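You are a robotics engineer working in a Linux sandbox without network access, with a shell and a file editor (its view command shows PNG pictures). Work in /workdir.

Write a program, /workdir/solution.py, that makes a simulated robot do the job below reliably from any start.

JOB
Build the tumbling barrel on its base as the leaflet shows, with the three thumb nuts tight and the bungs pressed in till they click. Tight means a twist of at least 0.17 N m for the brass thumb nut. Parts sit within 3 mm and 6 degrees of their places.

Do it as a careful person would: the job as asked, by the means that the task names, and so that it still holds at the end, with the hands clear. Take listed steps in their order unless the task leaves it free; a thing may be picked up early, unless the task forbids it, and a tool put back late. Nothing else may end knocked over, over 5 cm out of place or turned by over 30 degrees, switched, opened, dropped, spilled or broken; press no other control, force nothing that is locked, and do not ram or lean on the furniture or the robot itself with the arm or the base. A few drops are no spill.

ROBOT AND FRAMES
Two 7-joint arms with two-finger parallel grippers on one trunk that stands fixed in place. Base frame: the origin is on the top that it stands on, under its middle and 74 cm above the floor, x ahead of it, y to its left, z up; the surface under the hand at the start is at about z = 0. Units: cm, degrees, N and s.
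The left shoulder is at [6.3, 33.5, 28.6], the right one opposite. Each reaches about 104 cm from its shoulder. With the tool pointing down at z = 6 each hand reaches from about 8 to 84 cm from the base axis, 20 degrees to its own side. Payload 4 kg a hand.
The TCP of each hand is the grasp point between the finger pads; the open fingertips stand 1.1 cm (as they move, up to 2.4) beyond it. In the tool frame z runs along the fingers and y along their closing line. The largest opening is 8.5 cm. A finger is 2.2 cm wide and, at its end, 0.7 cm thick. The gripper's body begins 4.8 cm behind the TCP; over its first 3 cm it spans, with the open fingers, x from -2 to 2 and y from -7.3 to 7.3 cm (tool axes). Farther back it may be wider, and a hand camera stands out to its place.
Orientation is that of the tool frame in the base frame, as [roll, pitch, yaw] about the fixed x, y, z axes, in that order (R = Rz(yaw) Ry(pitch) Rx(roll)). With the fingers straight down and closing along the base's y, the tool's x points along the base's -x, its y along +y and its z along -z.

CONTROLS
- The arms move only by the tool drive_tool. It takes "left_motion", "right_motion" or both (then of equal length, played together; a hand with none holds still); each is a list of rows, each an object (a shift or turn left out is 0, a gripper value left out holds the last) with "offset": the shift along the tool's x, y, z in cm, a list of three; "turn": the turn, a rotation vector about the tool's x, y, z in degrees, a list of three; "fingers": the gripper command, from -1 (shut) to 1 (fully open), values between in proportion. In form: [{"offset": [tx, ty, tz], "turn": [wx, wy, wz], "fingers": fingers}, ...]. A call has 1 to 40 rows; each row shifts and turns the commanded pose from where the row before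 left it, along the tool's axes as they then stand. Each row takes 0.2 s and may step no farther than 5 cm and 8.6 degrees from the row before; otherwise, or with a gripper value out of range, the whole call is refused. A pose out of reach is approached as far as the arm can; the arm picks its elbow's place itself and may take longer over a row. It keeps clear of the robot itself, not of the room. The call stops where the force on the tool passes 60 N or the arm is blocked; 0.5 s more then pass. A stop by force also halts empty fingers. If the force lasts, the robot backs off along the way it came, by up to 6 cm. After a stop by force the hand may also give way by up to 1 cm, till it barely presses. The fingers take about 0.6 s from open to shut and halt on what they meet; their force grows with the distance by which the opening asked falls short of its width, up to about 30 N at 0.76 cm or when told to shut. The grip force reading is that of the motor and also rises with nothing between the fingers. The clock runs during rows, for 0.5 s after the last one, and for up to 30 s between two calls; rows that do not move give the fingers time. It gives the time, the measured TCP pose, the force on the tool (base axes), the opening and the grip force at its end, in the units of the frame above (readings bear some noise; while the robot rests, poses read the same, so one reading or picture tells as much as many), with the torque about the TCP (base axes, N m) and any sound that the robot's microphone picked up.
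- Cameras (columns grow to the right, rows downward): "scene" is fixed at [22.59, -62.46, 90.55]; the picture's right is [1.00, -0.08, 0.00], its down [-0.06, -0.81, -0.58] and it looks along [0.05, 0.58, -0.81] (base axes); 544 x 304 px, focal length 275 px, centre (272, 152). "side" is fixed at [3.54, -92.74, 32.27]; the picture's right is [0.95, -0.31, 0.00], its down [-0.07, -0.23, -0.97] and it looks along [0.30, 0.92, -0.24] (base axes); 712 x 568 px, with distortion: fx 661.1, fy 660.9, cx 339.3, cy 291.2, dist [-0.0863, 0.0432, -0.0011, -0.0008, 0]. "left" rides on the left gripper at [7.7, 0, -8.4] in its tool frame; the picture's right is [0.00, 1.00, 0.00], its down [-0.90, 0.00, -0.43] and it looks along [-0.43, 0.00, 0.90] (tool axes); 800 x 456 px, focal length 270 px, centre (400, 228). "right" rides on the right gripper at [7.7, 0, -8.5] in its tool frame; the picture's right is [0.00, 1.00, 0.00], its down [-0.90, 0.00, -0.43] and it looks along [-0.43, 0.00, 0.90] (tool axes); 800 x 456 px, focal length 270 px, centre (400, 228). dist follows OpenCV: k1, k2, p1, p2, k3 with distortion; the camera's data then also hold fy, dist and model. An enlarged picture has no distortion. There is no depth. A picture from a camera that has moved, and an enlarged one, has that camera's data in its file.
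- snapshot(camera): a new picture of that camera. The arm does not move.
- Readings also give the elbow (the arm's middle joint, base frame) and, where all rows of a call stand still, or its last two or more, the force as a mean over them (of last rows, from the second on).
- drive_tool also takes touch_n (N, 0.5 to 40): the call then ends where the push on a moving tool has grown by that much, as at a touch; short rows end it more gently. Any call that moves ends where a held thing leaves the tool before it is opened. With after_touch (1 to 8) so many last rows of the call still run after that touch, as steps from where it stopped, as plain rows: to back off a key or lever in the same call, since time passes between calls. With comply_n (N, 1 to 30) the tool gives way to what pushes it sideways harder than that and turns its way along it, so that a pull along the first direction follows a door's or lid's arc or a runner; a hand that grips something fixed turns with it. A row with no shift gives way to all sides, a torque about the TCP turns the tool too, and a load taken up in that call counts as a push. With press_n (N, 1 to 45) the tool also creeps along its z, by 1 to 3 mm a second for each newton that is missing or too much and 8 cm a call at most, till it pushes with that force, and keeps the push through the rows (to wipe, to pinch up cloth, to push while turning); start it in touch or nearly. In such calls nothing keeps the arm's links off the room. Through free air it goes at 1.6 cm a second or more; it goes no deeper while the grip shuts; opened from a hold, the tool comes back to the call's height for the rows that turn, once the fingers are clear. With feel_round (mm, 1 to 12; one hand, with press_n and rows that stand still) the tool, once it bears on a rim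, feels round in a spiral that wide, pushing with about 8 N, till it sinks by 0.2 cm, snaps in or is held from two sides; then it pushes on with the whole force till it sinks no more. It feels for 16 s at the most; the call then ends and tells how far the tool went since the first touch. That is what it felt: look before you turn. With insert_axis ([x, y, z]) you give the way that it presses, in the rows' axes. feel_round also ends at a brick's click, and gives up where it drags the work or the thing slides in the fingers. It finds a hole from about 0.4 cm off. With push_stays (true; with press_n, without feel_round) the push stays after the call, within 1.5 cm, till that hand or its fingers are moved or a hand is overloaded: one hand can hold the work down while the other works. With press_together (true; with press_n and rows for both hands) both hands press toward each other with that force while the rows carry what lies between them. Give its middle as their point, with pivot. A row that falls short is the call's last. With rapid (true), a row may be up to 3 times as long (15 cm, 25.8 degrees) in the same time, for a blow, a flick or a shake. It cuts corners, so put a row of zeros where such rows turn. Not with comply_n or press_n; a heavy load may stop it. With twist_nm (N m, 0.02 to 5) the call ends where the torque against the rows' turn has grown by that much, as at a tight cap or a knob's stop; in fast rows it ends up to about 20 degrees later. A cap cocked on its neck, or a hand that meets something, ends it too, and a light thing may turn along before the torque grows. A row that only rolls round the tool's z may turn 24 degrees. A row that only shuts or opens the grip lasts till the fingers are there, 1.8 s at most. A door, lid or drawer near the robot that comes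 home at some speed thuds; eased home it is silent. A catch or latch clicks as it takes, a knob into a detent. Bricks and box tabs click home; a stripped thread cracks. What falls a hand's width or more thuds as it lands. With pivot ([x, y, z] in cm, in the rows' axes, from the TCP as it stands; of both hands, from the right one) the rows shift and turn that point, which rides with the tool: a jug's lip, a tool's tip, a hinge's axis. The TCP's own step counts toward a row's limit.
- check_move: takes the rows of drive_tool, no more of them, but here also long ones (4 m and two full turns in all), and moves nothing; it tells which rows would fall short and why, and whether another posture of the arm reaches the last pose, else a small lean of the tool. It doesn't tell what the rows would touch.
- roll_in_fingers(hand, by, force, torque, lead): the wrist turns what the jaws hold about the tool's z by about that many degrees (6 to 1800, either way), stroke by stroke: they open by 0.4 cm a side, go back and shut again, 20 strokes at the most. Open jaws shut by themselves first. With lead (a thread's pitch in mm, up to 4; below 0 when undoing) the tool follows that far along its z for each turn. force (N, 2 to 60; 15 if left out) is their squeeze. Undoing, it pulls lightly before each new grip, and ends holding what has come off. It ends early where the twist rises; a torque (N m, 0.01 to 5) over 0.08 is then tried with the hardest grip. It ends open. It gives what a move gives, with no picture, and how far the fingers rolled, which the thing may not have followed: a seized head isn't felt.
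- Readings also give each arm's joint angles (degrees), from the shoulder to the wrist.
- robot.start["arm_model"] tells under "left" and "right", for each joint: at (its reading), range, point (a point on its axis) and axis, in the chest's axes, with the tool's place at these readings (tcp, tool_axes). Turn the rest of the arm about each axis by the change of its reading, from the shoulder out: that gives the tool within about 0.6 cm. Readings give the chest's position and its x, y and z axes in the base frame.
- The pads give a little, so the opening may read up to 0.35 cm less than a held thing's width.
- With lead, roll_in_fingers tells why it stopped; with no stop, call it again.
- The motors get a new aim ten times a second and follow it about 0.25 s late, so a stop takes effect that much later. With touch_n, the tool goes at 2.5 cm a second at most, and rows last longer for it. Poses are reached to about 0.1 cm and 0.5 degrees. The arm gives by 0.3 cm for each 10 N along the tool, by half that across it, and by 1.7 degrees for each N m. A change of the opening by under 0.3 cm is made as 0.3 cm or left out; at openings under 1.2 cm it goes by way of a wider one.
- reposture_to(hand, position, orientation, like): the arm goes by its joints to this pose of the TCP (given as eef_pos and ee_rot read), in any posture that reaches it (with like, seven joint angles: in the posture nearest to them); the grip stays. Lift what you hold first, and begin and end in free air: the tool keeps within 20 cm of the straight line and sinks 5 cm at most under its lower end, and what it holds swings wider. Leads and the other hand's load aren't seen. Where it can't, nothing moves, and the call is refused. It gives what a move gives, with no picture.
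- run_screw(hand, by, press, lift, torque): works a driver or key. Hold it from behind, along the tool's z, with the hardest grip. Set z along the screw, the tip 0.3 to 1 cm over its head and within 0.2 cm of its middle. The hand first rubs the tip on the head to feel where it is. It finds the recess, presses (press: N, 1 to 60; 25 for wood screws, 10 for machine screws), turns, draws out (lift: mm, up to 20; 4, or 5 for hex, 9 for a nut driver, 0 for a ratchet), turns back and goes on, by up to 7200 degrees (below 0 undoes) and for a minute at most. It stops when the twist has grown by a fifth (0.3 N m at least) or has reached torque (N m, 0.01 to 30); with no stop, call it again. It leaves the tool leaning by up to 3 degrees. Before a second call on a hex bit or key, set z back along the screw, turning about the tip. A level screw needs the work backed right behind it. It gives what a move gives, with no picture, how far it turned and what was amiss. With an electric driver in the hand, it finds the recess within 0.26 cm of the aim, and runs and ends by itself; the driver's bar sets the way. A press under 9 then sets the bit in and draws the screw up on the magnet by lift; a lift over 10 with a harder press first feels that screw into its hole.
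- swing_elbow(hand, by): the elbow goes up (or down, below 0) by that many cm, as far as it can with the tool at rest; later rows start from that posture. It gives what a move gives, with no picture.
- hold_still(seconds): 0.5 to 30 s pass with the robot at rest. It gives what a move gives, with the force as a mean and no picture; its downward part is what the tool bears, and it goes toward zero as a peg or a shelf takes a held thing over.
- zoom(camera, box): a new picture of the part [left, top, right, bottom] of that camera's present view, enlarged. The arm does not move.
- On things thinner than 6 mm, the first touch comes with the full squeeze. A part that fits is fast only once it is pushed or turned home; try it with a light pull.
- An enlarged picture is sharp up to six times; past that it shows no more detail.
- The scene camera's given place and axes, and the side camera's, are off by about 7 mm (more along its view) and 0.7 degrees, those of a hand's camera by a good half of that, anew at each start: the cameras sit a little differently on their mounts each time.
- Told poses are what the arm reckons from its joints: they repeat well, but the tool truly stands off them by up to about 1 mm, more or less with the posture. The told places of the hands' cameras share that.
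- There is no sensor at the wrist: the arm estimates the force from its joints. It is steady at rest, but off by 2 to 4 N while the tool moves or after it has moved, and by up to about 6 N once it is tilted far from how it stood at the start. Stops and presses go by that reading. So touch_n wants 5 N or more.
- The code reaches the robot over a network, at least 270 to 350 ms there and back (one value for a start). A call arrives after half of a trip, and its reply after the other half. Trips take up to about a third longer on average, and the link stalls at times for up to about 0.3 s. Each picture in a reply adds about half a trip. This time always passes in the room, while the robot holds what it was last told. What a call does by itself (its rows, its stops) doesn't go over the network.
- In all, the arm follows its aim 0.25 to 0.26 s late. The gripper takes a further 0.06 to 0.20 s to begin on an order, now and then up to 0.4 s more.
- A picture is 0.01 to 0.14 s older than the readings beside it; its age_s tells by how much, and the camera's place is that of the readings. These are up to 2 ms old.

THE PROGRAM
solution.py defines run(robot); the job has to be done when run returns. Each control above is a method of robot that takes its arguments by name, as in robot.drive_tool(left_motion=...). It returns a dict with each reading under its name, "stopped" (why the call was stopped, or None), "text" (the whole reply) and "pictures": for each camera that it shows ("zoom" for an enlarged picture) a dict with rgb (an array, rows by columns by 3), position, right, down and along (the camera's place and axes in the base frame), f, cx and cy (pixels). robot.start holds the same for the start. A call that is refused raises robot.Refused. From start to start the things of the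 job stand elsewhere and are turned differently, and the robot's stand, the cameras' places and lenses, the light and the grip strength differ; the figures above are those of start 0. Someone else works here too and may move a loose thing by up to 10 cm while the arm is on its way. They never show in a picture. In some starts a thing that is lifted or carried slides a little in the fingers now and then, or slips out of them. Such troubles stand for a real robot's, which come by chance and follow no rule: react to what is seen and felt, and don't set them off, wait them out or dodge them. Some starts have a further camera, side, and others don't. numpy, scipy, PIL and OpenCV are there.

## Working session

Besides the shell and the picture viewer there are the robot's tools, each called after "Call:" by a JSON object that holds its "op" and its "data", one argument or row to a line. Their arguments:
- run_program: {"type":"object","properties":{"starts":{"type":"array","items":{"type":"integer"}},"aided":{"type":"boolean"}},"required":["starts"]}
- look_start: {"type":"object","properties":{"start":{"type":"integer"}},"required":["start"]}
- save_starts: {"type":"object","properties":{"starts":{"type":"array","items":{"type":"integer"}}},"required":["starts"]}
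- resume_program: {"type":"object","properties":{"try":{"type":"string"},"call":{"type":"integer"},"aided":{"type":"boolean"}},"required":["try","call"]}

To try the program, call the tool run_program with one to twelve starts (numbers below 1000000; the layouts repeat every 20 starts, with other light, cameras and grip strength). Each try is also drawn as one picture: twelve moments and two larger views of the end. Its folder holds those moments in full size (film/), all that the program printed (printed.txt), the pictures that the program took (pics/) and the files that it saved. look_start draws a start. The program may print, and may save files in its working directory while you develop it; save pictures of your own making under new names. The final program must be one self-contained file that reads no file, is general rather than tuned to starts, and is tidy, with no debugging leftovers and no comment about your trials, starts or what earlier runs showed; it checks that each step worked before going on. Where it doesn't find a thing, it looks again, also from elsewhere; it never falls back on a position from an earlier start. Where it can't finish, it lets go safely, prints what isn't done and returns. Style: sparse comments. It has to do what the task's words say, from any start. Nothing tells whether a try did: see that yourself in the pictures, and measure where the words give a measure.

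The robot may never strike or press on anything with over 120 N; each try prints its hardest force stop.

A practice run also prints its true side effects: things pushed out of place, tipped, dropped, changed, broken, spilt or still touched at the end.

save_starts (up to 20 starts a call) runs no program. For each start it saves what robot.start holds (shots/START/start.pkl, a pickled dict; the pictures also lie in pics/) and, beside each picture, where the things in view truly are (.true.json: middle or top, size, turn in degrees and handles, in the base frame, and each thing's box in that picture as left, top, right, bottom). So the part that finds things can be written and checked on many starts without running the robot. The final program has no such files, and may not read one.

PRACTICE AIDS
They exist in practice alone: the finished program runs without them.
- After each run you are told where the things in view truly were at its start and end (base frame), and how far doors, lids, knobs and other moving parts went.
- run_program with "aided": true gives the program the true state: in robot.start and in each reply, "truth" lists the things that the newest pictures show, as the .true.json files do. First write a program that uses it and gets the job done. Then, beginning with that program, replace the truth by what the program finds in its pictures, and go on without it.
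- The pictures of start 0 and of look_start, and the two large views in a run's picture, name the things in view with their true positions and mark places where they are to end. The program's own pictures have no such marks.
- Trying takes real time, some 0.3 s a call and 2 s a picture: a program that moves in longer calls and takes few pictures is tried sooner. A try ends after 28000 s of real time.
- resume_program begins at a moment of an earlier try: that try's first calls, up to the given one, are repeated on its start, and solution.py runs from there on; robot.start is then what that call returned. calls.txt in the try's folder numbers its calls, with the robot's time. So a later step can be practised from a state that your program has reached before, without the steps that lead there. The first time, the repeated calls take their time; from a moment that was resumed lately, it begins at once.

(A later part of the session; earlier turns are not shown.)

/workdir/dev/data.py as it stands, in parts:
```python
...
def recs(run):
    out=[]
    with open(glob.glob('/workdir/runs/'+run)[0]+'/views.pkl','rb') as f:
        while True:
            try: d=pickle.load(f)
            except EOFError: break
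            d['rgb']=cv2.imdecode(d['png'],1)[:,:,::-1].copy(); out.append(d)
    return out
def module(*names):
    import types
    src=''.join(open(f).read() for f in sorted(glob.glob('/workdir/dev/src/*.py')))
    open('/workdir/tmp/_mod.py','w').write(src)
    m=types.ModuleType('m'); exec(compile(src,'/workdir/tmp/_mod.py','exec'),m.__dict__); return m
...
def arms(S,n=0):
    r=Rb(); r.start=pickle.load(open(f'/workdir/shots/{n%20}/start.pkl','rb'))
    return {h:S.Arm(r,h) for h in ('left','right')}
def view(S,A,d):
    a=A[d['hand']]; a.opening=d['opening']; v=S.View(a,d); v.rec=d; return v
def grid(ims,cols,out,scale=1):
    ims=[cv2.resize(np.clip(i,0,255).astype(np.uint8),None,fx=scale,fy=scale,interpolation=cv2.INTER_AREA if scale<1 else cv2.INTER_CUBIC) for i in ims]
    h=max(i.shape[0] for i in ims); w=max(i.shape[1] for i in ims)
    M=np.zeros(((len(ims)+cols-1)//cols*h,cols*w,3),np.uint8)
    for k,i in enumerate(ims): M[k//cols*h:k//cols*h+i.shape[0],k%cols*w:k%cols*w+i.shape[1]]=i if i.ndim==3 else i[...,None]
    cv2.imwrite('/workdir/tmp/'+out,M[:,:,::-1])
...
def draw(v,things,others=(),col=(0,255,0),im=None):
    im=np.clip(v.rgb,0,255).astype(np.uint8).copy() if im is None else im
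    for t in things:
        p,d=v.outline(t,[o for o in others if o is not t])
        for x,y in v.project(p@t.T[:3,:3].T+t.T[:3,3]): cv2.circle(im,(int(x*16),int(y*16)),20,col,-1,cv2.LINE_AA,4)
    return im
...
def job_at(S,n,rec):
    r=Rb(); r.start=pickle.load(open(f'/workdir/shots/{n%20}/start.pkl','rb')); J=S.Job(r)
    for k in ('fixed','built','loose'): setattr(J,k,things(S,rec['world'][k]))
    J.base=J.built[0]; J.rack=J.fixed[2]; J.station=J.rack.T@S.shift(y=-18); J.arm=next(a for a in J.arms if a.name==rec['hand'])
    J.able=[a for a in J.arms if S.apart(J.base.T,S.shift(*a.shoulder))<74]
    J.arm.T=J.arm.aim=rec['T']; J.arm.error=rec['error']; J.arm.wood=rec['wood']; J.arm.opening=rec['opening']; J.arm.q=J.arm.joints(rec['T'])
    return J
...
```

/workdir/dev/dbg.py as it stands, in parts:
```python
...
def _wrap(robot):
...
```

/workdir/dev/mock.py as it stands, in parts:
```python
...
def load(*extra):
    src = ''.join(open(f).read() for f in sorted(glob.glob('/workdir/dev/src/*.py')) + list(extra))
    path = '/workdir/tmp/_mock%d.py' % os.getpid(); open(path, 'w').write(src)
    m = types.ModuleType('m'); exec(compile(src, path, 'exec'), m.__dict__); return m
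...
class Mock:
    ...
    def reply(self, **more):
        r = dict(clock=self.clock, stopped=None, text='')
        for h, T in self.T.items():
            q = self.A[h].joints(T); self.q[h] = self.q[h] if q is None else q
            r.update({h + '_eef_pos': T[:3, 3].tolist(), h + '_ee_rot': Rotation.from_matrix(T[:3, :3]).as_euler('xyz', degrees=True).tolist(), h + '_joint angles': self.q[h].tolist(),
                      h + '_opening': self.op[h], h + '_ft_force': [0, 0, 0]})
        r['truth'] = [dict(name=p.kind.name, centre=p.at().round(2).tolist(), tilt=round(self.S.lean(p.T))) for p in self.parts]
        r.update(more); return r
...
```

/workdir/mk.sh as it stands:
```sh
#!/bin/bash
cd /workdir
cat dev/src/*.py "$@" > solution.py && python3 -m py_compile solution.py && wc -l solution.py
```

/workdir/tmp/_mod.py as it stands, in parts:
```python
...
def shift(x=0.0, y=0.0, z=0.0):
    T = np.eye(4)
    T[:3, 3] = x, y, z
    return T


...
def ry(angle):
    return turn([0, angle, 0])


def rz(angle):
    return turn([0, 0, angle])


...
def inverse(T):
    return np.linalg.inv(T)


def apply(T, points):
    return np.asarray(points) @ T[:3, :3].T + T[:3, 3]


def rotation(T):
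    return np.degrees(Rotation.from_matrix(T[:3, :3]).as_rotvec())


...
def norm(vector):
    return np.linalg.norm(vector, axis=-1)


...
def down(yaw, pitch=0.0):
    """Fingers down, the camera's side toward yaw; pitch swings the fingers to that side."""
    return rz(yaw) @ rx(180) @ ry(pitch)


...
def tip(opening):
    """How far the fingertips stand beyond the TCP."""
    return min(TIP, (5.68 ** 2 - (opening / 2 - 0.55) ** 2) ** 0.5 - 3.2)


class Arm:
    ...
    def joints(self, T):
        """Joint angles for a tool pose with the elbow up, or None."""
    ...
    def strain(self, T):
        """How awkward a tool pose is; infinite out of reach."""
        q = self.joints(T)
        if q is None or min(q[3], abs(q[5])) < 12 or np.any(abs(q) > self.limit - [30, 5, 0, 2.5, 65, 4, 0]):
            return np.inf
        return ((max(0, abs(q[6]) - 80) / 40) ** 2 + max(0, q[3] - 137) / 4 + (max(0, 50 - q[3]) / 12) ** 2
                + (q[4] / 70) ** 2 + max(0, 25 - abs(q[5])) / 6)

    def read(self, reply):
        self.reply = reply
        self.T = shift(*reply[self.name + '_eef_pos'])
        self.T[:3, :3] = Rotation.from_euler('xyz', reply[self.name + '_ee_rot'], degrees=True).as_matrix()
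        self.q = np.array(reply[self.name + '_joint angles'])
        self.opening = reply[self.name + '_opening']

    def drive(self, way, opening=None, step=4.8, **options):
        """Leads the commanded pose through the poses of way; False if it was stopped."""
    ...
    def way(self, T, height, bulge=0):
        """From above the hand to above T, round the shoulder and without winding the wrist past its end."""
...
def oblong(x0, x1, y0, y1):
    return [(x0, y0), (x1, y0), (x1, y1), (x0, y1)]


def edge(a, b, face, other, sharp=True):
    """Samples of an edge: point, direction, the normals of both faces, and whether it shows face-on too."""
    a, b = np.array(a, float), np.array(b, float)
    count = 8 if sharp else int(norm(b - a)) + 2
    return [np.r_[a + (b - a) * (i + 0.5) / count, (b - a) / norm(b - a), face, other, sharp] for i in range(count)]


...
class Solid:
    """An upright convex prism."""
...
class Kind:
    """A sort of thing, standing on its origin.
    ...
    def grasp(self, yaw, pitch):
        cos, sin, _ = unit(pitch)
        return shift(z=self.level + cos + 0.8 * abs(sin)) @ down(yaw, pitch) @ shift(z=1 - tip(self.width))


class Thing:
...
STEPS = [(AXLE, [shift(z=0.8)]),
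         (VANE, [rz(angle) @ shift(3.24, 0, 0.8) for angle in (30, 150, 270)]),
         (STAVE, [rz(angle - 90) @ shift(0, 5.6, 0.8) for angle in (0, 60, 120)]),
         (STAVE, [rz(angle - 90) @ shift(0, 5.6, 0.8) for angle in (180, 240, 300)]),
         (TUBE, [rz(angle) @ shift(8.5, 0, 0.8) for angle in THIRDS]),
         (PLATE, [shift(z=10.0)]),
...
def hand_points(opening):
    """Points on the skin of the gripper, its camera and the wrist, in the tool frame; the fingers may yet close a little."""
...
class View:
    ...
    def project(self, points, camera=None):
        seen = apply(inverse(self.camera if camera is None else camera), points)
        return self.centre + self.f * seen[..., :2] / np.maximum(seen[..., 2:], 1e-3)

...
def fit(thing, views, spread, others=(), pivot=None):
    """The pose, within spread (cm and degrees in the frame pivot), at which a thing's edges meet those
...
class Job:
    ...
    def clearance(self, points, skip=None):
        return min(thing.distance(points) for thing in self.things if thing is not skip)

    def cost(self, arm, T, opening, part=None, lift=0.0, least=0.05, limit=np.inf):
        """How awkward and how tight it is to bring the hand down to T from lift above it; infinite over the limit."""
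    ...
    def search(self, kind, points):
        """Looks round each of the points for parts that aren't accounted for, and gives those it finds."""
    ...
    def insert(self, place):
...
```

View /workdir/tmp/a.png

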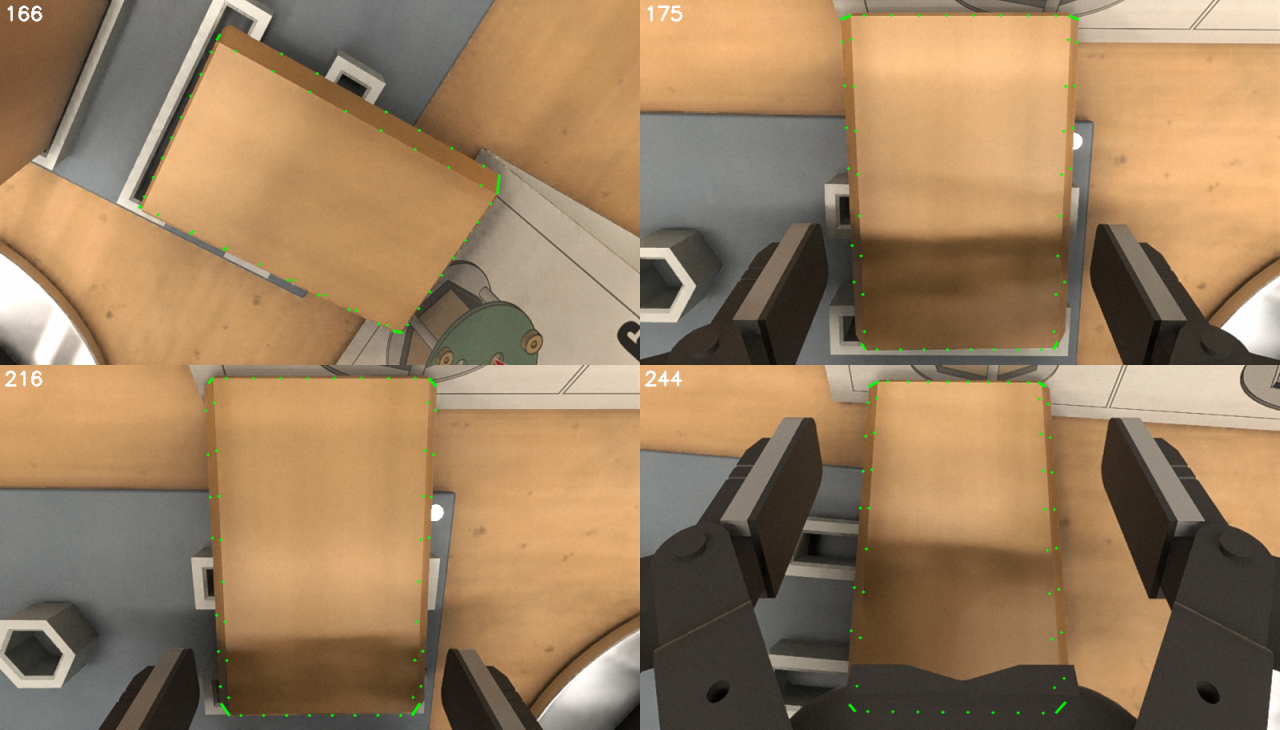

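Call:
{"op": "resume_program", "data": {
  "try": "024_start63",
  "call": 320,
  "aided": true
}}

```text
start 63: the program ran to its end; ended at 647 s after 10 calls; force stops 0; side effects: none; picture: runs/025_start63/film.png
truly, at the start (base frame, cm): wooden stave middle [21.5, 8.0, 5.6], turned -90.0 degrees; wooden stave middle [25.5, 8.0, 5.6], turned -90.0 degrees; wooden stave middle [29.5, 8.0, 5.6], turned -90.0 degrees; wooden stave middle [33.5, 8.0, 5.6], turned -90.0 degrees; wooden stave middle [37.5, 8.0, 5.6], turned -90.0 degrees; wooden stave middle [41.5, 8.0, 5.6], turned -90.0 degrees; blue vane middle [21.5, 17.5, 5.5], turned -90.0 degrees; blue vane middle [26.0, 17.5, 5.5], turned -90.0 degrees; blue vane middle [30.5, 17.5, 5.5], turned -90.0 degrees; six-sided axle middle [39.0, 17.5, 7.6], turned -90.0 degrees; spacer tube middle [24.5, 24.4, 5.6], turned -90.0 degrees; spacer tube middle [31.5, 24.4, 5.6], turned -90.0 degrees; spacer tube middle [38.5, 24.4, 5.6], turned -90.0 degrees; green end plate middle [22.9, -33.0, 1.9], turned -98.0 degrees; brass thumb nut middle [39.6, -32.8, 0.9], turned -135.0 degrees; orange bung middle [44.7, -13.0, 1.2], turned -123.0 degrees
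truly, at the end (base frame, cm): wooden stave middle [34.3, -14.8, 5.8], turned -150.0 degrees; wooden stave middle [28.8, -14.9, 5.8], turned 150.0 degrees; wooden stave middle [25.9, -10.0, 5.8], turned 90.0 degrees; wooden stave middle [28.7, -5.2, 5.8], turned 30.0 degrees; wooden stave middle [34.3, -5.2, 5.8], turned -30.0 degrees; wooden stave middle [37.1, -10.0, 5.8], turned -90.0 degrees; blue vane middle [28.7, -8.4, 5.7], turned -30.0 degrees; blue vane middle [34.3, -8.4, 5.7], turned 30.0 degrees; six-sided axle middle [31.5, -10.0, 7.8], turned -180.0 degrees; spacer tube middle [38.8, -14.2, 5.8], turned -90.0 degrees; spacer tube middle [24.1, -14.3, 5.8], turned 180.0 degrees; spacer tube middle [31.5, -1.5, 5.8], turned -165.0 degrees; green end plate middle [31.4, -10.0, 11.9], turned -90.0 degrees; brass thumb nut middle [39.6, -32.8, 0.9], turned -135.0 degrees; orange bung middle [44.7, -13.0, 1.2], turned -123.0 degrees; brass thumb nut middle [55.1, -41.3, 0.8], turned -40.0 degrees
start [31.42 -9.7  14.43] [ 0. -0.  0.] [2.1, 0.5, 6.5] None None []
circle 0.1 [31.35 -9.79 14.21] [0.74 0.1  0.3 ] [2.7, 0.8, 6.8] None None [([31.4, -10.0, 11.9], 0)]
circle 0.2 [31.36 -9.84 14.2 ] [0.76 0.1  0.2 ] [2.5, 1.8, 9.9] None None [([31.4, -10.0, 11.9], 0)]
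circle 0.3 [31.36 -9.88 14.18] [0.86 0.1  0.2 ] [1.5, 1.7, 8.0] None None [([31.4, -10.1, 11.9], 0)]
end [31.42 -9.67 17.18] [-0.1 -0.  -0. ] [2.1, 1.4, 0.1] None None [([31.4, -10.0, 11.9], 0)]
```

```bash
cd /workdir && for d in runs/0*; do f=$d/log.txt; [ -f $f ] || continue; python3 - "$f" <<'E'
import sys,re
L=open(sys.argv[1]).read().split('\n'); kind=None; out=[]; n=0
for i,l in enumerate(L):
    m=re.match(r'(=====|>) (mount|take|pick) (\w+)',l)
    if m: kind=m.group(3); n+=m.group(2)!='mount'
    if 'left the tool' in l: out.append((kind,l.split()[0],re.search(r'\[(.*?)\]',l).group(1)))
if out: print(sys.argv[1],n,out)
E
done
```

```text
runs/016_start43/log.txt 0 [(None, '#90', ' 37.37 -10.13  26.71'), (None, '#220', '30.93  4.55 25.76')]
runs/016_start48/log.txt 0 [(None, '#47', '28.97 -7.22 25.88'), (None, '#58', '21.5  17.42 15.86')]
runs/017_start43/log.txt 0 [(None, '#136', '29.52  8.1  14.48')]
runs/017_start48/log.txt 0 [(None, '#117', '33.46  7.93 14.54')]
runs/017_start52/log.txt 0 [(None, '#100', '42.54  7.97 14.58')]
runs/017_start53/log.txt 0 [(None, '#163', '33.82  5.56 26.7 ')]
runs/019_start0/log.txt 0 [(None, '#27', ' 52.18 -30.42  32.13'), (None, '#45', ' 32.86 -53.66  35.51')]
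runs/024_start60/log.txt 24 [('stave', '#154', '37.34 17.45 28.13')]
```

```bash
cd /workdir && cat > dev/x7.py <<'E'

def run(robot):
    _wrap(robot)
    arm = Arm(robot, 'right')
    P = shift(36.49, -1.40, 15.7) @ down(120)
    def show(tag):
        print(tag, (arm.T[:3, 3] - P[:3, 3]).round(2), rotation(inverse(P) @ arm.T).round(1), 'aim', (arm.aim[:3, 3] - P[:3, 3]).round(2), arm.reply['right_ft_force'], arm.reply.get('heard') or '', [l[:200] for l in arm.reply['text'].split('\n') if 'since' in l] or '')
    for dx, dy in ((0, 0), (0, 0.15), (0, 0.3), (0, 0.45), (-0.2, 0), (0.2, 0), (0, -0.2)):
        Q = shift(dx, dy) @ P
        arm.drive([Q]); show('at %s %s' % (dx, dy))
        arm.drive([shift(z=-0.9) @ Q], step=0.2, touch_n=6); show('   touch')
        arm.drive([Q])
    for dx, dy in ((0, 0.35), (0, 0)):
        Q = shift(dx, dy, -0.2) @ P
        arm.drive([Q]); show('at %s %s' % (dx, dy))
        arm.drive([arm.aim] * 8, press_n=8, feel_round=4); show('   feel')
        arm.aim = arm.T
        arm.drive([shift(z=0.5) @ arm.aim])
E
./mk.sh dev/dbg.py dev/x7.py
```

```text
1438 solution.py
```

Call:
{"op": "resume_program", "data": {
  "try": "024_start59",
  "call": 432
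}}

```text
start 59: the program ran to its end; ended at 923 s after 27 calls; force stops 0; side effects: barrel nut is still touched; picture: runs/026_start59/film.png
truly, at the start (base frame, cm): wooden stave middle [26.5, 8.0, 5.6], turned -90.0 degrees; wooden stave middle [30.5, 8.0, 5.6], turned -90.0 degrees; wooden stave middle [34.5, 8.0, 5.6], turned -90.0 degrees; wooden stave middle [38.5, 8.0, 5.6], turned -90.0 degrees; wooden stave middle [42.5, 8.0, 5.6], turned -90.0 degrees; wooden stave middle [46.5, 8.0, 5.6], turned -90.0 degrees; blue vane middle [26.5, 17.5, 5.5], turned -90.0 degrees; blue vane middle [31.0, 17.5, 5.5], turned -90.0 degrees; blue vane middle [35.5, 17.5, 5.5], turned -90.0 degrees; six-sided axle middle [44.0, 17.5, 7.6], turned -90.0 degrees; spacer tube middle [29.5, 24.4, 5.6], turned -90.0 degrees; spacer tube middle [36.5, 24.4, 5.6], turned -90.0 degrees; spacer tube middle [43.5, 24.4, 5.6], turned -90.0 degrees; green end plate middle [23.6, -34.9, 1.9], turned 166.0 degrees; brass thumb nut middle [29.3, -54.6, 0.8], turned 31.0 degrees; orange bung middle [63.9, -41.6, 1.2], turned 124.0 degrees
truly, at the end (base frame, cm): wooden stave middle [39.3, -14.6, 5.8], turned -150.0 degrees; wooden stave middle [33.7, -14.6, 5.8], turned 151.0 degrees; wooden stave middle [30.8, -9.7, 5.8], turned 90.0 degrees; wooden stave middle [33.7, -4.9, 5.8], turned 30.0 degrees; wooden stave middle [39.2, -4.9, 5.8], turned -29.0 degrees; wooden stave middle [42.0, -9.7, 5.8], turned -89.0 degrees; blue vane middle [36.5, -13.0, 5.7], turned -89.0 degrees; blue vane middle [33.7, -8.2, 5.7], turned -29.0 degrees; blue vane middle [39.2, -8.1, 5.7], turned 31.0 degrees; six-sided axle middle [36.4, -9.8, 7.8], turned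 -179.0 degrees; spacer tube middle [43.9, -13.9, 5.8], turned -29.0 degrees; spacer tube middle [29.1, -14.1, 5.8], turned 136.0 degrees; spacer tube middle [36.3, -1.2, 5.8], turned -164.0 degrees; green end plate middle [36.5, -9.7, 11.9], turned 151.0 degrees; brass thumb nut middle [29.3, -54.6, 0.8], turned 31.0 degrees; orange bung middle [63.9, -41.6, 1.2], turned 124.0 degrees
at 0 0 [0.04 0.   0.02] [ 0.3  0.1 -0. ] aim [0. 0. 0.] [-1.2, -1.4, -1.5]  
   touch [-0.02 -0.04 -0.73] [0.3 0.1 0.1] aim [ 0.   0.  -0.9] [-4.2, -4.1, 1.8]  
at 0 0.15 [0.01 0.2  0.03] [0.  0.1 0. ] aim [0.   0.15 0.  ] [1.7, -1.6, -0.2]  
   touch [ 0.05  0.18 -0.49] [0.  0.1 0. ] aim [ 0.    0.15 -0.49] [-2.2, -1.9, 0.3]  
at 0 0.3 [ 0.01  0.34 -0.05] [0.  0.1 0. ] aim [0.  0.3 0. ] [-0.5, -1.7, -1.1]  
   touch [ 0.02  0.33 -0.5 ] [0.  0.1 0. ] aim [ 0.   0.3 -0.5] [-0.4, -0.9, 0.8]  
at 0 0.45 [0.01 0.49 0.  ] [0.  0.1 0. ] aim [0.   0.45 0.  ] [0.7, -1.3, -1.1]  
   touch [ 0.01  0.5  -0.48] [0.  0.1 0. ] aim [ 0.    0.45 -0.48] [0.5, -2.1, 0.4]  
at -0.2 0 [-0.18  0.06  0.  ] [-0.1  0.2  0. ] aim [-0.2  0.   0. ] [-0.9, -1.4, -1.1]  
   touch [-0.16  0.07 -0.72] [0.  0.2 0. ] aim [-0.2   0.   -0.72] [-0.4, -1.1, 1.4]  
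at 0.2 0 [ 0.3   0.33 -0.01] [-0.5  0.4 -0.1] aim [0.2 0.  0. ] [-1.1, -1.3, 1.1]  
   touch [ 0.2   0.11 -0.7 ] [-0.   0.2  0. ] aim [ 0.2  0.  -0.7] [-1.2, -1.1, 0.2]  
at 0 -0.2 [ 0.06 -0.17  0.02] [-0.   0.2  0. ] aim [ 0.  -0.2  0. ] [1.7, -0.7, -0.3]  
   touch [ 0.05 -0.18 -0.45] [0.  0.1 0. ] aim [ 0.   -0.2  -0.45] [-0.1, -0.8, 0.0]  
at 0 0.35 [ 0.01  0.43 -0.24] [-0.   0.1  0.1] aim [ 0.    0.35 -0.2 ] [-2.2, -1.8, 0.8]  
   feel [ 0.17  0.14 -0.77] [-0.1 -0.1  0.2] aim [ 0.17  0.14 -0.77] [-0.5, -3.2, 1.5]  ['the right tool went since the first touch: [0.12, -0.26, -0.29]']
at 0 0 [-0.12  0.09 -0.69] [-0.   0.2  0.1] aim [ 0.   0.  -0.2] [0.3, 0.8, -9.6]  
   feel [-0.25  0.24 -0.96] [-0.   0.5  0.9] aim [ 0.   0.  -0.2] [2.2, -1.1, 5.4]  ['the right tool went since the first touch: [-0.11, 0.11, -0.21]']
```

```bash
cd /workdir && cat > dev/f1.py <<'E'
import sys; sys.path.insert(0,'/workdir/dev')
from data import *
S=module(); ims=[]
for run in ('024_start58','024_start62'):
    A=arms(S,int(run[-2:])); R=recs(run)
    c=[d for d in R if d['tag']=='calibrate']; print([(d['call'],d['hand'],d['opening'],round(d['f'])) for d in c])
    ims.append(c[-1]['rgb'])
    s=[d for d in R if d['tag']=='survey']; ims.append(s[0]['rgb'])
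st=pickle.load(open('shots/3/start.pkl','rb'))
ims+= [st['pictures'][h]['rgb'] for h in ('left','right')]
grid(ims,2,'a.png',0.8)
E
python3 dev/f1.py
```

```text
[(21, 'right', 8.47, 542), (23, 'right', 8.47, 628), (25, 'right', 8.47, 627), (27, 'right', 8.47, 540), (30, 'left', 8.52, 529), (32, 'left', 8.52, 483), (34, 'left', 8.52, 484), (36, 'left', 8.52, 531)]
[(19, 'right', 8.53, 532), (21, 'right', 8.53, 531), (23, 'right', 8.53, 533), (25, 'right', 8.53, 532)]
```

View /workdir/tmp/a.png

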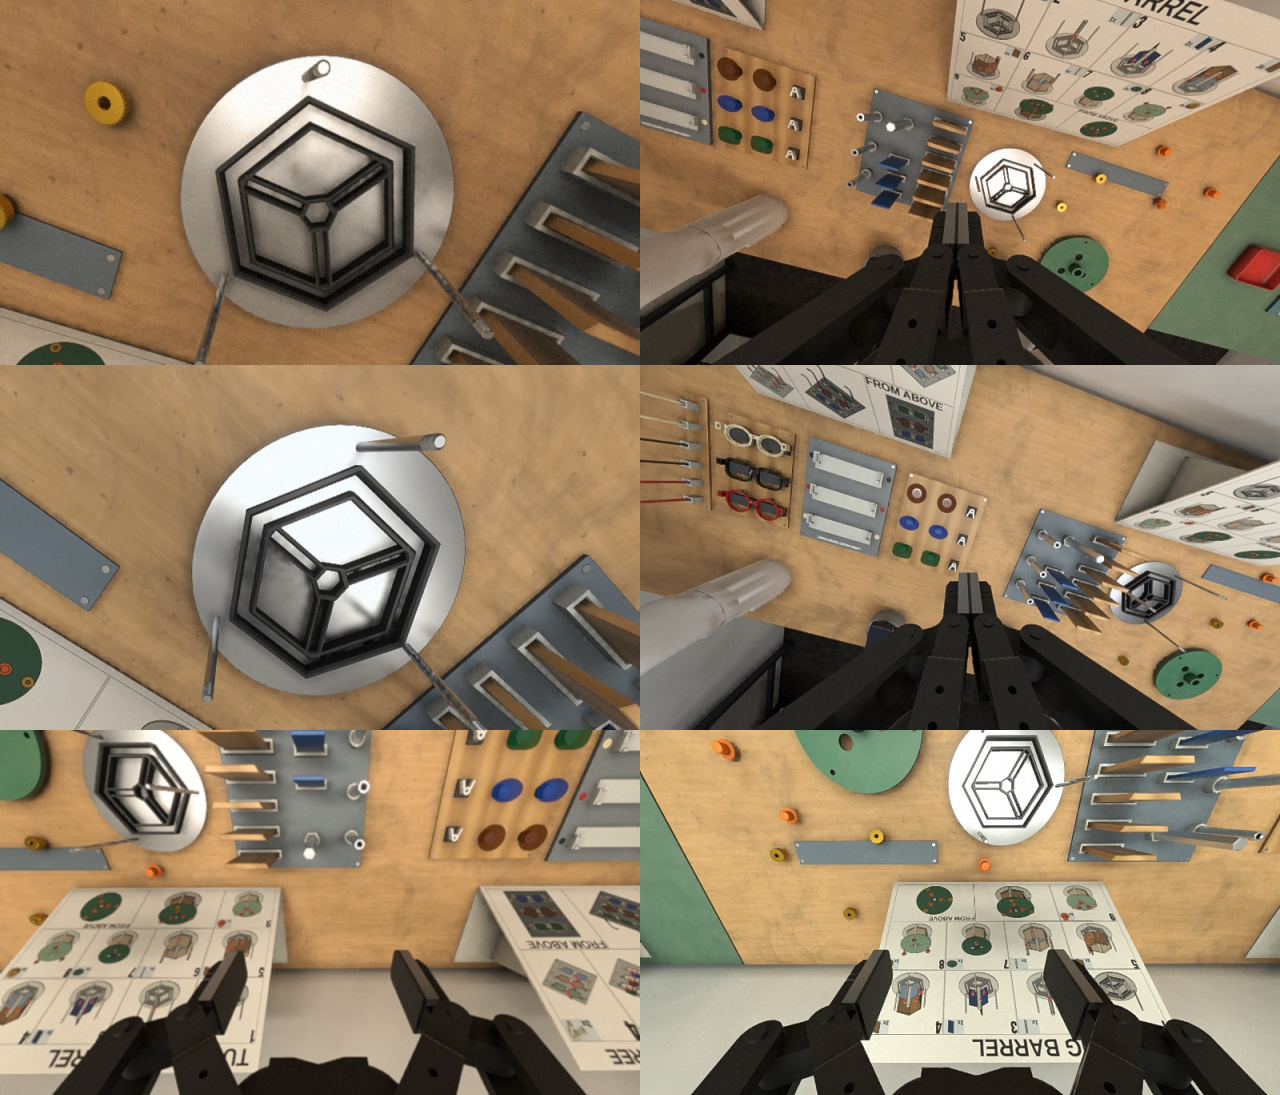

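```bash
cd /workdir && cat > dev/f2.py <<'E'
import sys; sys.path.insert(0,'/workdir/dev')
from data import *
S=module(); ims=[]
for run,call in (('024_start59',426),('024_start60',244)):
    A=arms(S,int(run[-2:])); d=[d for d in recs(run) if d['call']==call][0]; v=view(S,A,d); A[d['hand']].error=d['error']
    h=d['opening']/2; e=S.tip(d['opening'])
    for s in (-1,1):
        X,Z=np.meshgrid(np.arange(-2,2,.01),np.arange(1,-4.6,-.01)); P=np.dstack([X,X*0+s*h,Z+e])
        px=v.project(S.apply(v.tool,P.reshape(-1,3))).reshape(*X.shape,2).astype(np.float32)
        im=cv2.remap(d['rgb'],px,None,cv2.INTER_CUBIC); im=(255*(im/255.)**.55).astype(np.uint8)
        for x in (-1,0,1): im[::4,int((x+2)*100)]=(0,255,0)
        for z in (0,-1,-2,-3,-4): im[int((1-z)*100),::4]=(0,255,0)
        ims.append(im)
grid(ims,4,'a.png',0.9)
E
python3 dev/f2.py
```

```text
(no output)
```

View /workdir/tmp/a.png

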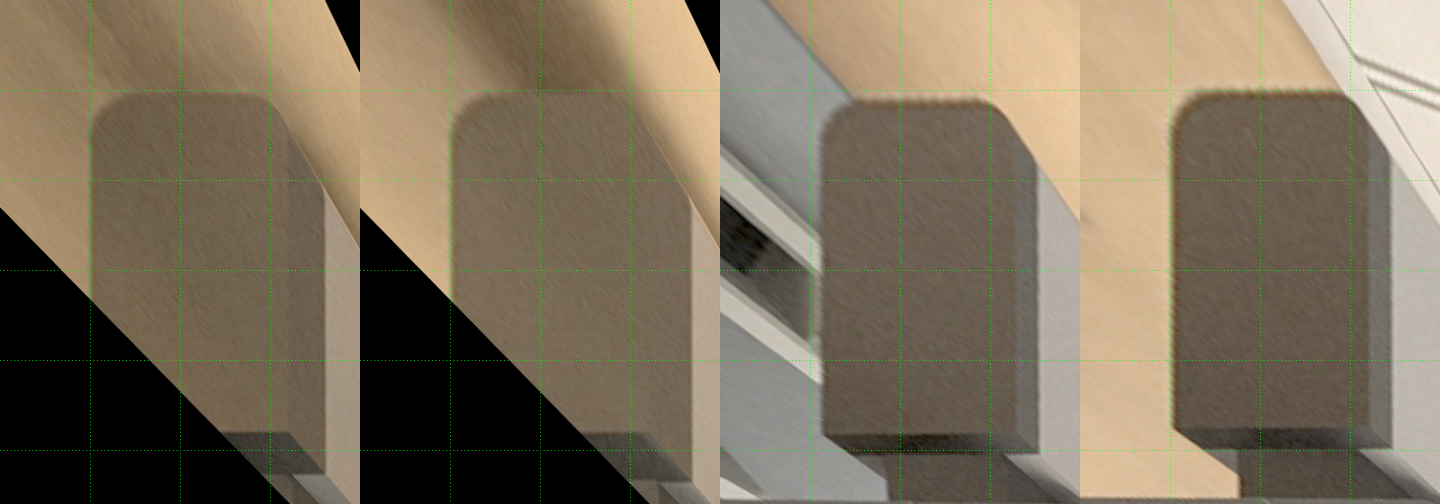

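```bash
cd /workdir && ls runs/024_start58/pics | head -5; cat > dev/f3.py <<'E'
import sys; sys.path.insert(0,'/workdir/dev')
from data import *
S=module()
def pads():
    line=[(-1.1,-3.5),(-1.1,-0.6),(-0.92,-0.18),(-0.5,0),(0.5,0),(0.92,-0.18)]
    marks=[]
    for s in (-1,1):
        P=[(x,s*4.26,z+S.tip(8.52)) for x,z in line]; n=[0,-s,0]
        for a,b in zip(P,P[1:]): marks+=S.edge(a,b,n,n)[::1 if S.norm(np.subtract(a,b))>.9 else 3]
    return S.Kind('pads',[S.Solid(S.oblong(-1,1,-5,5),-9,-8)],plain=True,marks=marks)
K=pads(); out=[]; ims=[]
for n in range(20):
    A=arms(S,n); st=pickle.load(open(f'shots/{n}/start.pkl','rb'))
    for h in A:
        v=S.View(A[h],st['pictures'][h]); t=S.Thing(K,v.tool)
        T,share=S.fit(t,[v],(1,1,1,.1,.1,1),pivot=v.tool)
        d=S.inverse(v.tool)@T; out.append([*d[:3,3],S.rotation(d)[2],share]); 
        if n<4: ims.append(draw(v,[S.Thing(K,T)])[240:440,250:550])
out=np.array(out); print(out[:12]); print(out.mean(0),out.std(0),np.sort(out[:,4])[:8])
grid(ims,4,'a.png',1.2)
E
python3 dev/f3.py
```

```text
000_left.json
000_left.png
000_right.json
000_right.png
000_scene.json
[[-0.05 -0.08 -0.   -0.4   0.9 ]
 [ 0.08  0.03  0.02  0.12  0.86]
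 [ 0.    0.25  0.08 -0.03  0.91]
 [-0.07  0.36  0.01 -0.05  0.95]
 [-0.15  0.52  0.05 -0.09  0.91]
 [ 0.16 -0.3   0.08  0.01  0.9 ]
 [-0.31 -0.07  0.51 -0.41  0.93]
 [-0.    0.43  0.12 -0.01  0.88]
 [-0.39  0.2  -0.56 -0.21  0.36]
 [ 0.09  0.48  0.15 -0.03  0.94]
 [ 0.39 -0.06  0.1  -0.25  0.91]
 [-0.27  0.12 -0.2  -0.09  0.94]]
[ 0.02  0.08  0.05 -0.03  0.88] [0.24 0.25 0.3  0.2  0.12] [0.36 0.5  0.66 0.72 0.86 0.88 0.88 0.89]
```

View /workdir/tmp/a.png

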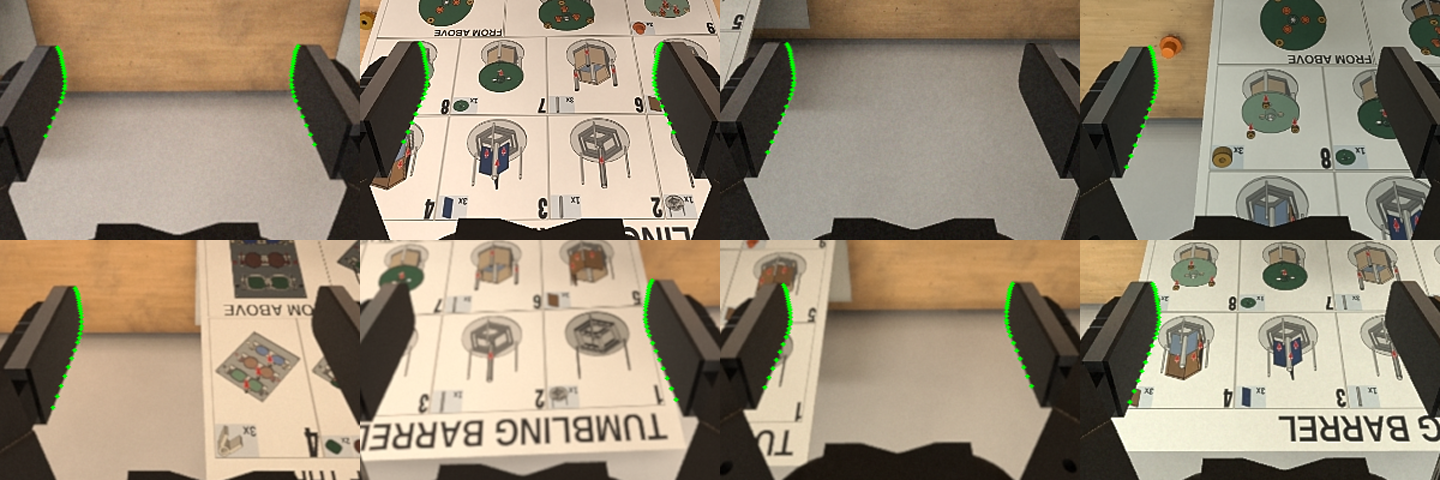

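```bash
cd /workdir && cat > dev/f3.py <<'E'
import sys; sys.path.insert(0,'/workdir/dev')
from data import *
S=module()
def pads():
    line=[(-1.1,0,-3.5),(-1.1,0,-0.6),(-0.92,0,-0.18),(-0.5,0,0),(0.5,0,0),(0.98,0,-0.25),(0.98,0.7,-0.25)]
    marks=[]
    for s in (-1,1):
        P=[(x,s*(4.26+y),z+S.tip(8.52)) for x,y,z in line]; n=[0,-s,0]
        for a,b in zip(P,P[1:]): marks+=S.edge(a,b,n,n)[::1 if S.norm(np.subtract(a,b))>.65 else 3]
    return S.Kind('pads',[S.Solid(S.oblong(-1,1,-5,5),-9,-8)],plain=True,marks=marks)
K=pads(); out=[]; ims=[]
import json
from PIL import Image
def one(v):
    v.fingers=[]; t=S.Thing(K,v.tool)
    T,share=S.fit(t,[v],(1,1,1,.1,.1,1),pivot=v.tool)
    d=S.inverse(v.tool)@T; return T,[*d[:3,3],S.rotation(d)[2],share]
for n in range(20):
    A=arms(S,n); st=pickle.load(open(f'shots/{n}/start.pkl','rb'))
    for h in A:
        v=S.View(A[h],st['pictures'][h]); T,r=one(v); out.append(r)
        if n<4: ims.append(draw(v,[S.Thing(K,T)])[240:440,250:550])
out=np.array(out); print(out.mean(0),out.std(0),np.sort(out[:,4])[:8])
grid(ims,4,'a.png',1.2)
for n in (57,58,59,60,62,63,67,68):
    A=arms(S,n); R=recs(f'024_start{n}')
    for h in A:
        e=[d['error'] for d in R if d['hand']==h and d['tag']=='watch']
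        if e:
            p=json.load(open(f'runs/024_start{n}/pics/000_{h}.json')); p['rgb']=np.array(Image.open(f'runs/024_start{n}/pics/000_{h}.png').convert('RGB'))
            A[h].error=e[0]; print(n,h,np.array(one(S.View(A[h],p))[1]))
E
python3 dev/f3.py
```

```text
[0.06 0.09 0.01 0.05 0.89] [0.26 0.26 0.37 0.37 0.02] [0.81 0.82 0.85 0.87 0.87 0.87 0.88 0.88]
57 left [ 0.13 -0.04 -0.01  0.08  0.86]
57 right [ 0.14 -0.03 -0.02  0.13  0.9 ]
58 left [ 0.16  0.21 -0.23 -0.61  0.87]
59 left [ 0.2   0.02 -0.09 -0.28  0.86]
59 right [ 0.16 -0.   -0.05 -0.1   0.84]
60 left [ 0.14  0.03 -0.05  0.06  0.92]
60 right [ 0.18 -0.01 -0.03  0.04  0.87]
62 right [ 0.14  0.03 -0.03  0.05  0.93]
63 left [ 0.19 -0.05  0.05  0.05  0.89]
67 left [ 0.16 -0.08 -0.06  0.35  0.9 ]
67 right [ 0.13  0.04 -0.05 -0.09  0.9 ]
68 left [ 0.17  0.01 -0.02 -0.03  0.89]
68 right [ 0.17  0.   -0.05  0.09  0.91]
```

View /workdir/tmp/a.png

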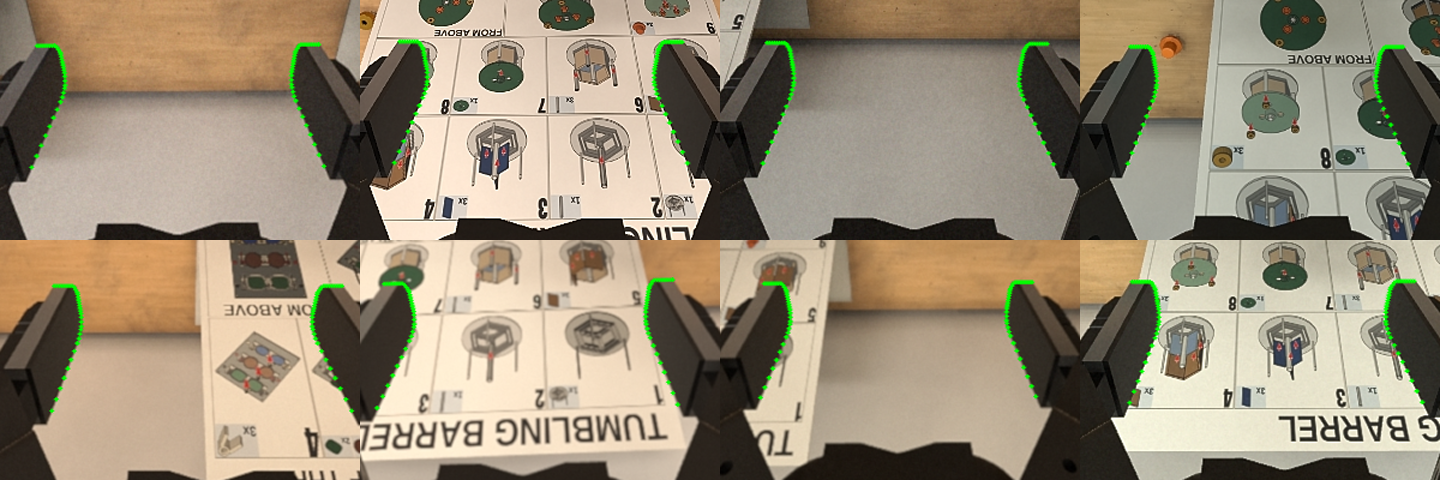

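```bash
cd /workdir && cat > dev/p1.py <<'E'
import sys; sys.path.insert(0,'/workdir/dev')
from data import *
S=module(); R={d['call']:d for d in recs('024_start62')}
J=job_at(S,62,R[72]); arm=J.arm
part=min((p for p in J.loose if p.kind is S.VANE),key=lambda p:p.T[0,3]+100*(p.T[0,3]<24)); goal=J.base.T@S.STEPS[1][1][1]; k=S.VANE
print(part.T[:3,3],goal[:3,3])
for pitch in S.PITCHES:
    G=k.grasp(0,pitch)
    print(pitch,[ '%.1f/%.1f'%(J.cost(arm,part.T@S.rz(a)@G,2,part,S.CARRY),arm.strain(part.T@S.rz(a)@G)) for a in k.turns],
      ['%.1f/%.1f/%.1f %s'%(J.cost(arm,goal@S.rz(a)@G,1.1,part,17),arm.strain(goal@S.rz(a)@G),J.clearance(S.apply(goal@S.rz(a)@G,S.hand_points(1.1)),part),arm.joints(goal@S.rz(a)@G).round()) for a in k.turns])
J=job_at(S,62,R[109]); arm=J.arm
G=S.shift(0,2.42,8.84)@S.rz(90)@S.ry(0)
P=S.Thing(k,[t for n,t in R[109]['world']['loose'] if n=='vane'][-1]); G=S.inverse(P.T)@arm.T
T=S.shift(11.45,-59.01,2)@S.rz(150)@G
for h in (12,20,30):
    print(h); print(np.array([np.r_[arm.strain(W),arm.joints(W)] for W in arm.way(T,h)])[::2].round())
E
python3 dev/p1.py; python3 - <<'E'
from PIL import Image
im=Image.open('/workdir/shots/0/pics/000_side.png').convert('RGB'); s=Image.open('/workdir/shots/0/pics/000_scene.png').convert('RGB').resize((816,456))
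o=Image.new('RGB',(712+816,568)); o.paste(im,(0,0)); o.paste(s,(712,0)); o.save('/workdir/tmp/a.png')
E
```

```text
[ 25.94 -37.51   0.58] [ 28.66 -63.42   0.8 ]
0 ['inf/inf', 'inf/inf'] ['5.1/3.7/0.5 [ -53.   28.   -0.  117.   -0.   35. -157.]', '1.4/0.0/0.5 [-53.  28.  -0. 117.   0.  35.  23.]']
10 ['inf/inf', 'inf/inf'] ['inf/4.3/-0.6 [ -50.   33.   -0.  107.    5.   50. -163.]', '0.6/0.6/1.2 [-57.  24.  -0. 126. -12.  22.  39.]']
-10 ['inf/inf', 'inf/inf'] ['3.1/3.0/1.2 [ -57.   24.   -0.  126.  -12.   22. -141.]', 'inf/0.0/-0.6 [-50.  33.  -0. 107.   5.  50.  17.]']
20 ['5.7/4.2', 'inf/inf'] ['inf/4.6/-0.1 [ -48.   39.   -0.   97.    7.   63. -166.]', 'inf/inf/1.2 [-62.  22.  -0. 135. -63.  12.  93.]']
-20 ['inf/inf', '2.4/0.9'] ['inf/inf/1.2 [-62.  22.  -0. 135. -63.  12. -87.]', 'inf/0.0/-0.1 [-48.  39.  -0.  97.   7.  63.  14.]']
30 ['5.9/4.5', 'inf/inf'] ['inf/4.8/-0.7 [ -46.   46.   -0.   87.    8.   76. -168.]', 'inf/inf/1.2 [ -69.   24.   -0.  144. -123.   22.  160.]']
-30 ['inf/inf', '1.6/0.2'] ['inf/inf/1.2 [ -69.   24.   -0.  144. -123.   22.  -20.]', 'inf/0.0/-0.7 [-46.  46.  -0.  87.   8.  76.  12.]']
12
[[  0.   2.  31.  -0. 104.  14.  33. -43.]
 [  0. -12.  32.  -0. 100.   1.  43. -30.]
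 [  0. -25.  35.  -0.  96.  -7.  54. -22.]
 [  0. -38.  38.  -0.  92. -12.  64. -18.]
 [  0. -51.  42.  -0.  89. -14.  74. -15.]
 [  0. -63.  46.  -0.  86. -16.  83. -13.]
 [  0. -74.  51.  -0.  84. -18.  91. -12.]
 [  0. -85.  57.  -0.  83. -19.  98. -12.]
 [  0. -96.  62.  -0.  82. -19. 103. -11.]]
20
[[  0.   2.  24.  -0.  98.  11.  46. -39.]
 [  0. -12.  26.  -0.  94.   1.  56. -29.]
 [  0. -25.  28.  -0.  90.  -6.  66. -24.]
 [  0. -38.  32.  -0.  87. -11.  76. -20.]
 [  0. -51.  36.  -0.  84. -14.  85. -18.]
 [  0. -63.  40.  -0.  82. -16.  93. -16.]
 [  0. -74.  44.  -0.  81. -18. 100. -15.]
 [  0. -85.  49.  -0.  82. -19. 106. -14.]
 [  0. -96.  54.  -0.  83. -20. 111. -13.]]
30
[[  0.   2.  19.  -0.  87.   9.  63. -35.]
 [  0. -12.  21.  -0.  82.   0.  73. -29.]
 [  0. -25.  24.  -0.  78.  -6.  83. -25.]
 [  0. -38.  27.  -0.  75. -10.  92. -23.]
 [  0. -51.  30.  -0.  73. -14. 100. -22.]
 [  0. -63.  34.  -0.  73. -17. 108. -21.]
 [ inf -74.  38.  -0.  74. -19. 114. -20.]
 [ inf -85.  41.  -0.  76. -21. 118. -19.]
 [ inf -96.  45.  -0.  80. -22. 122. -18.]]
```

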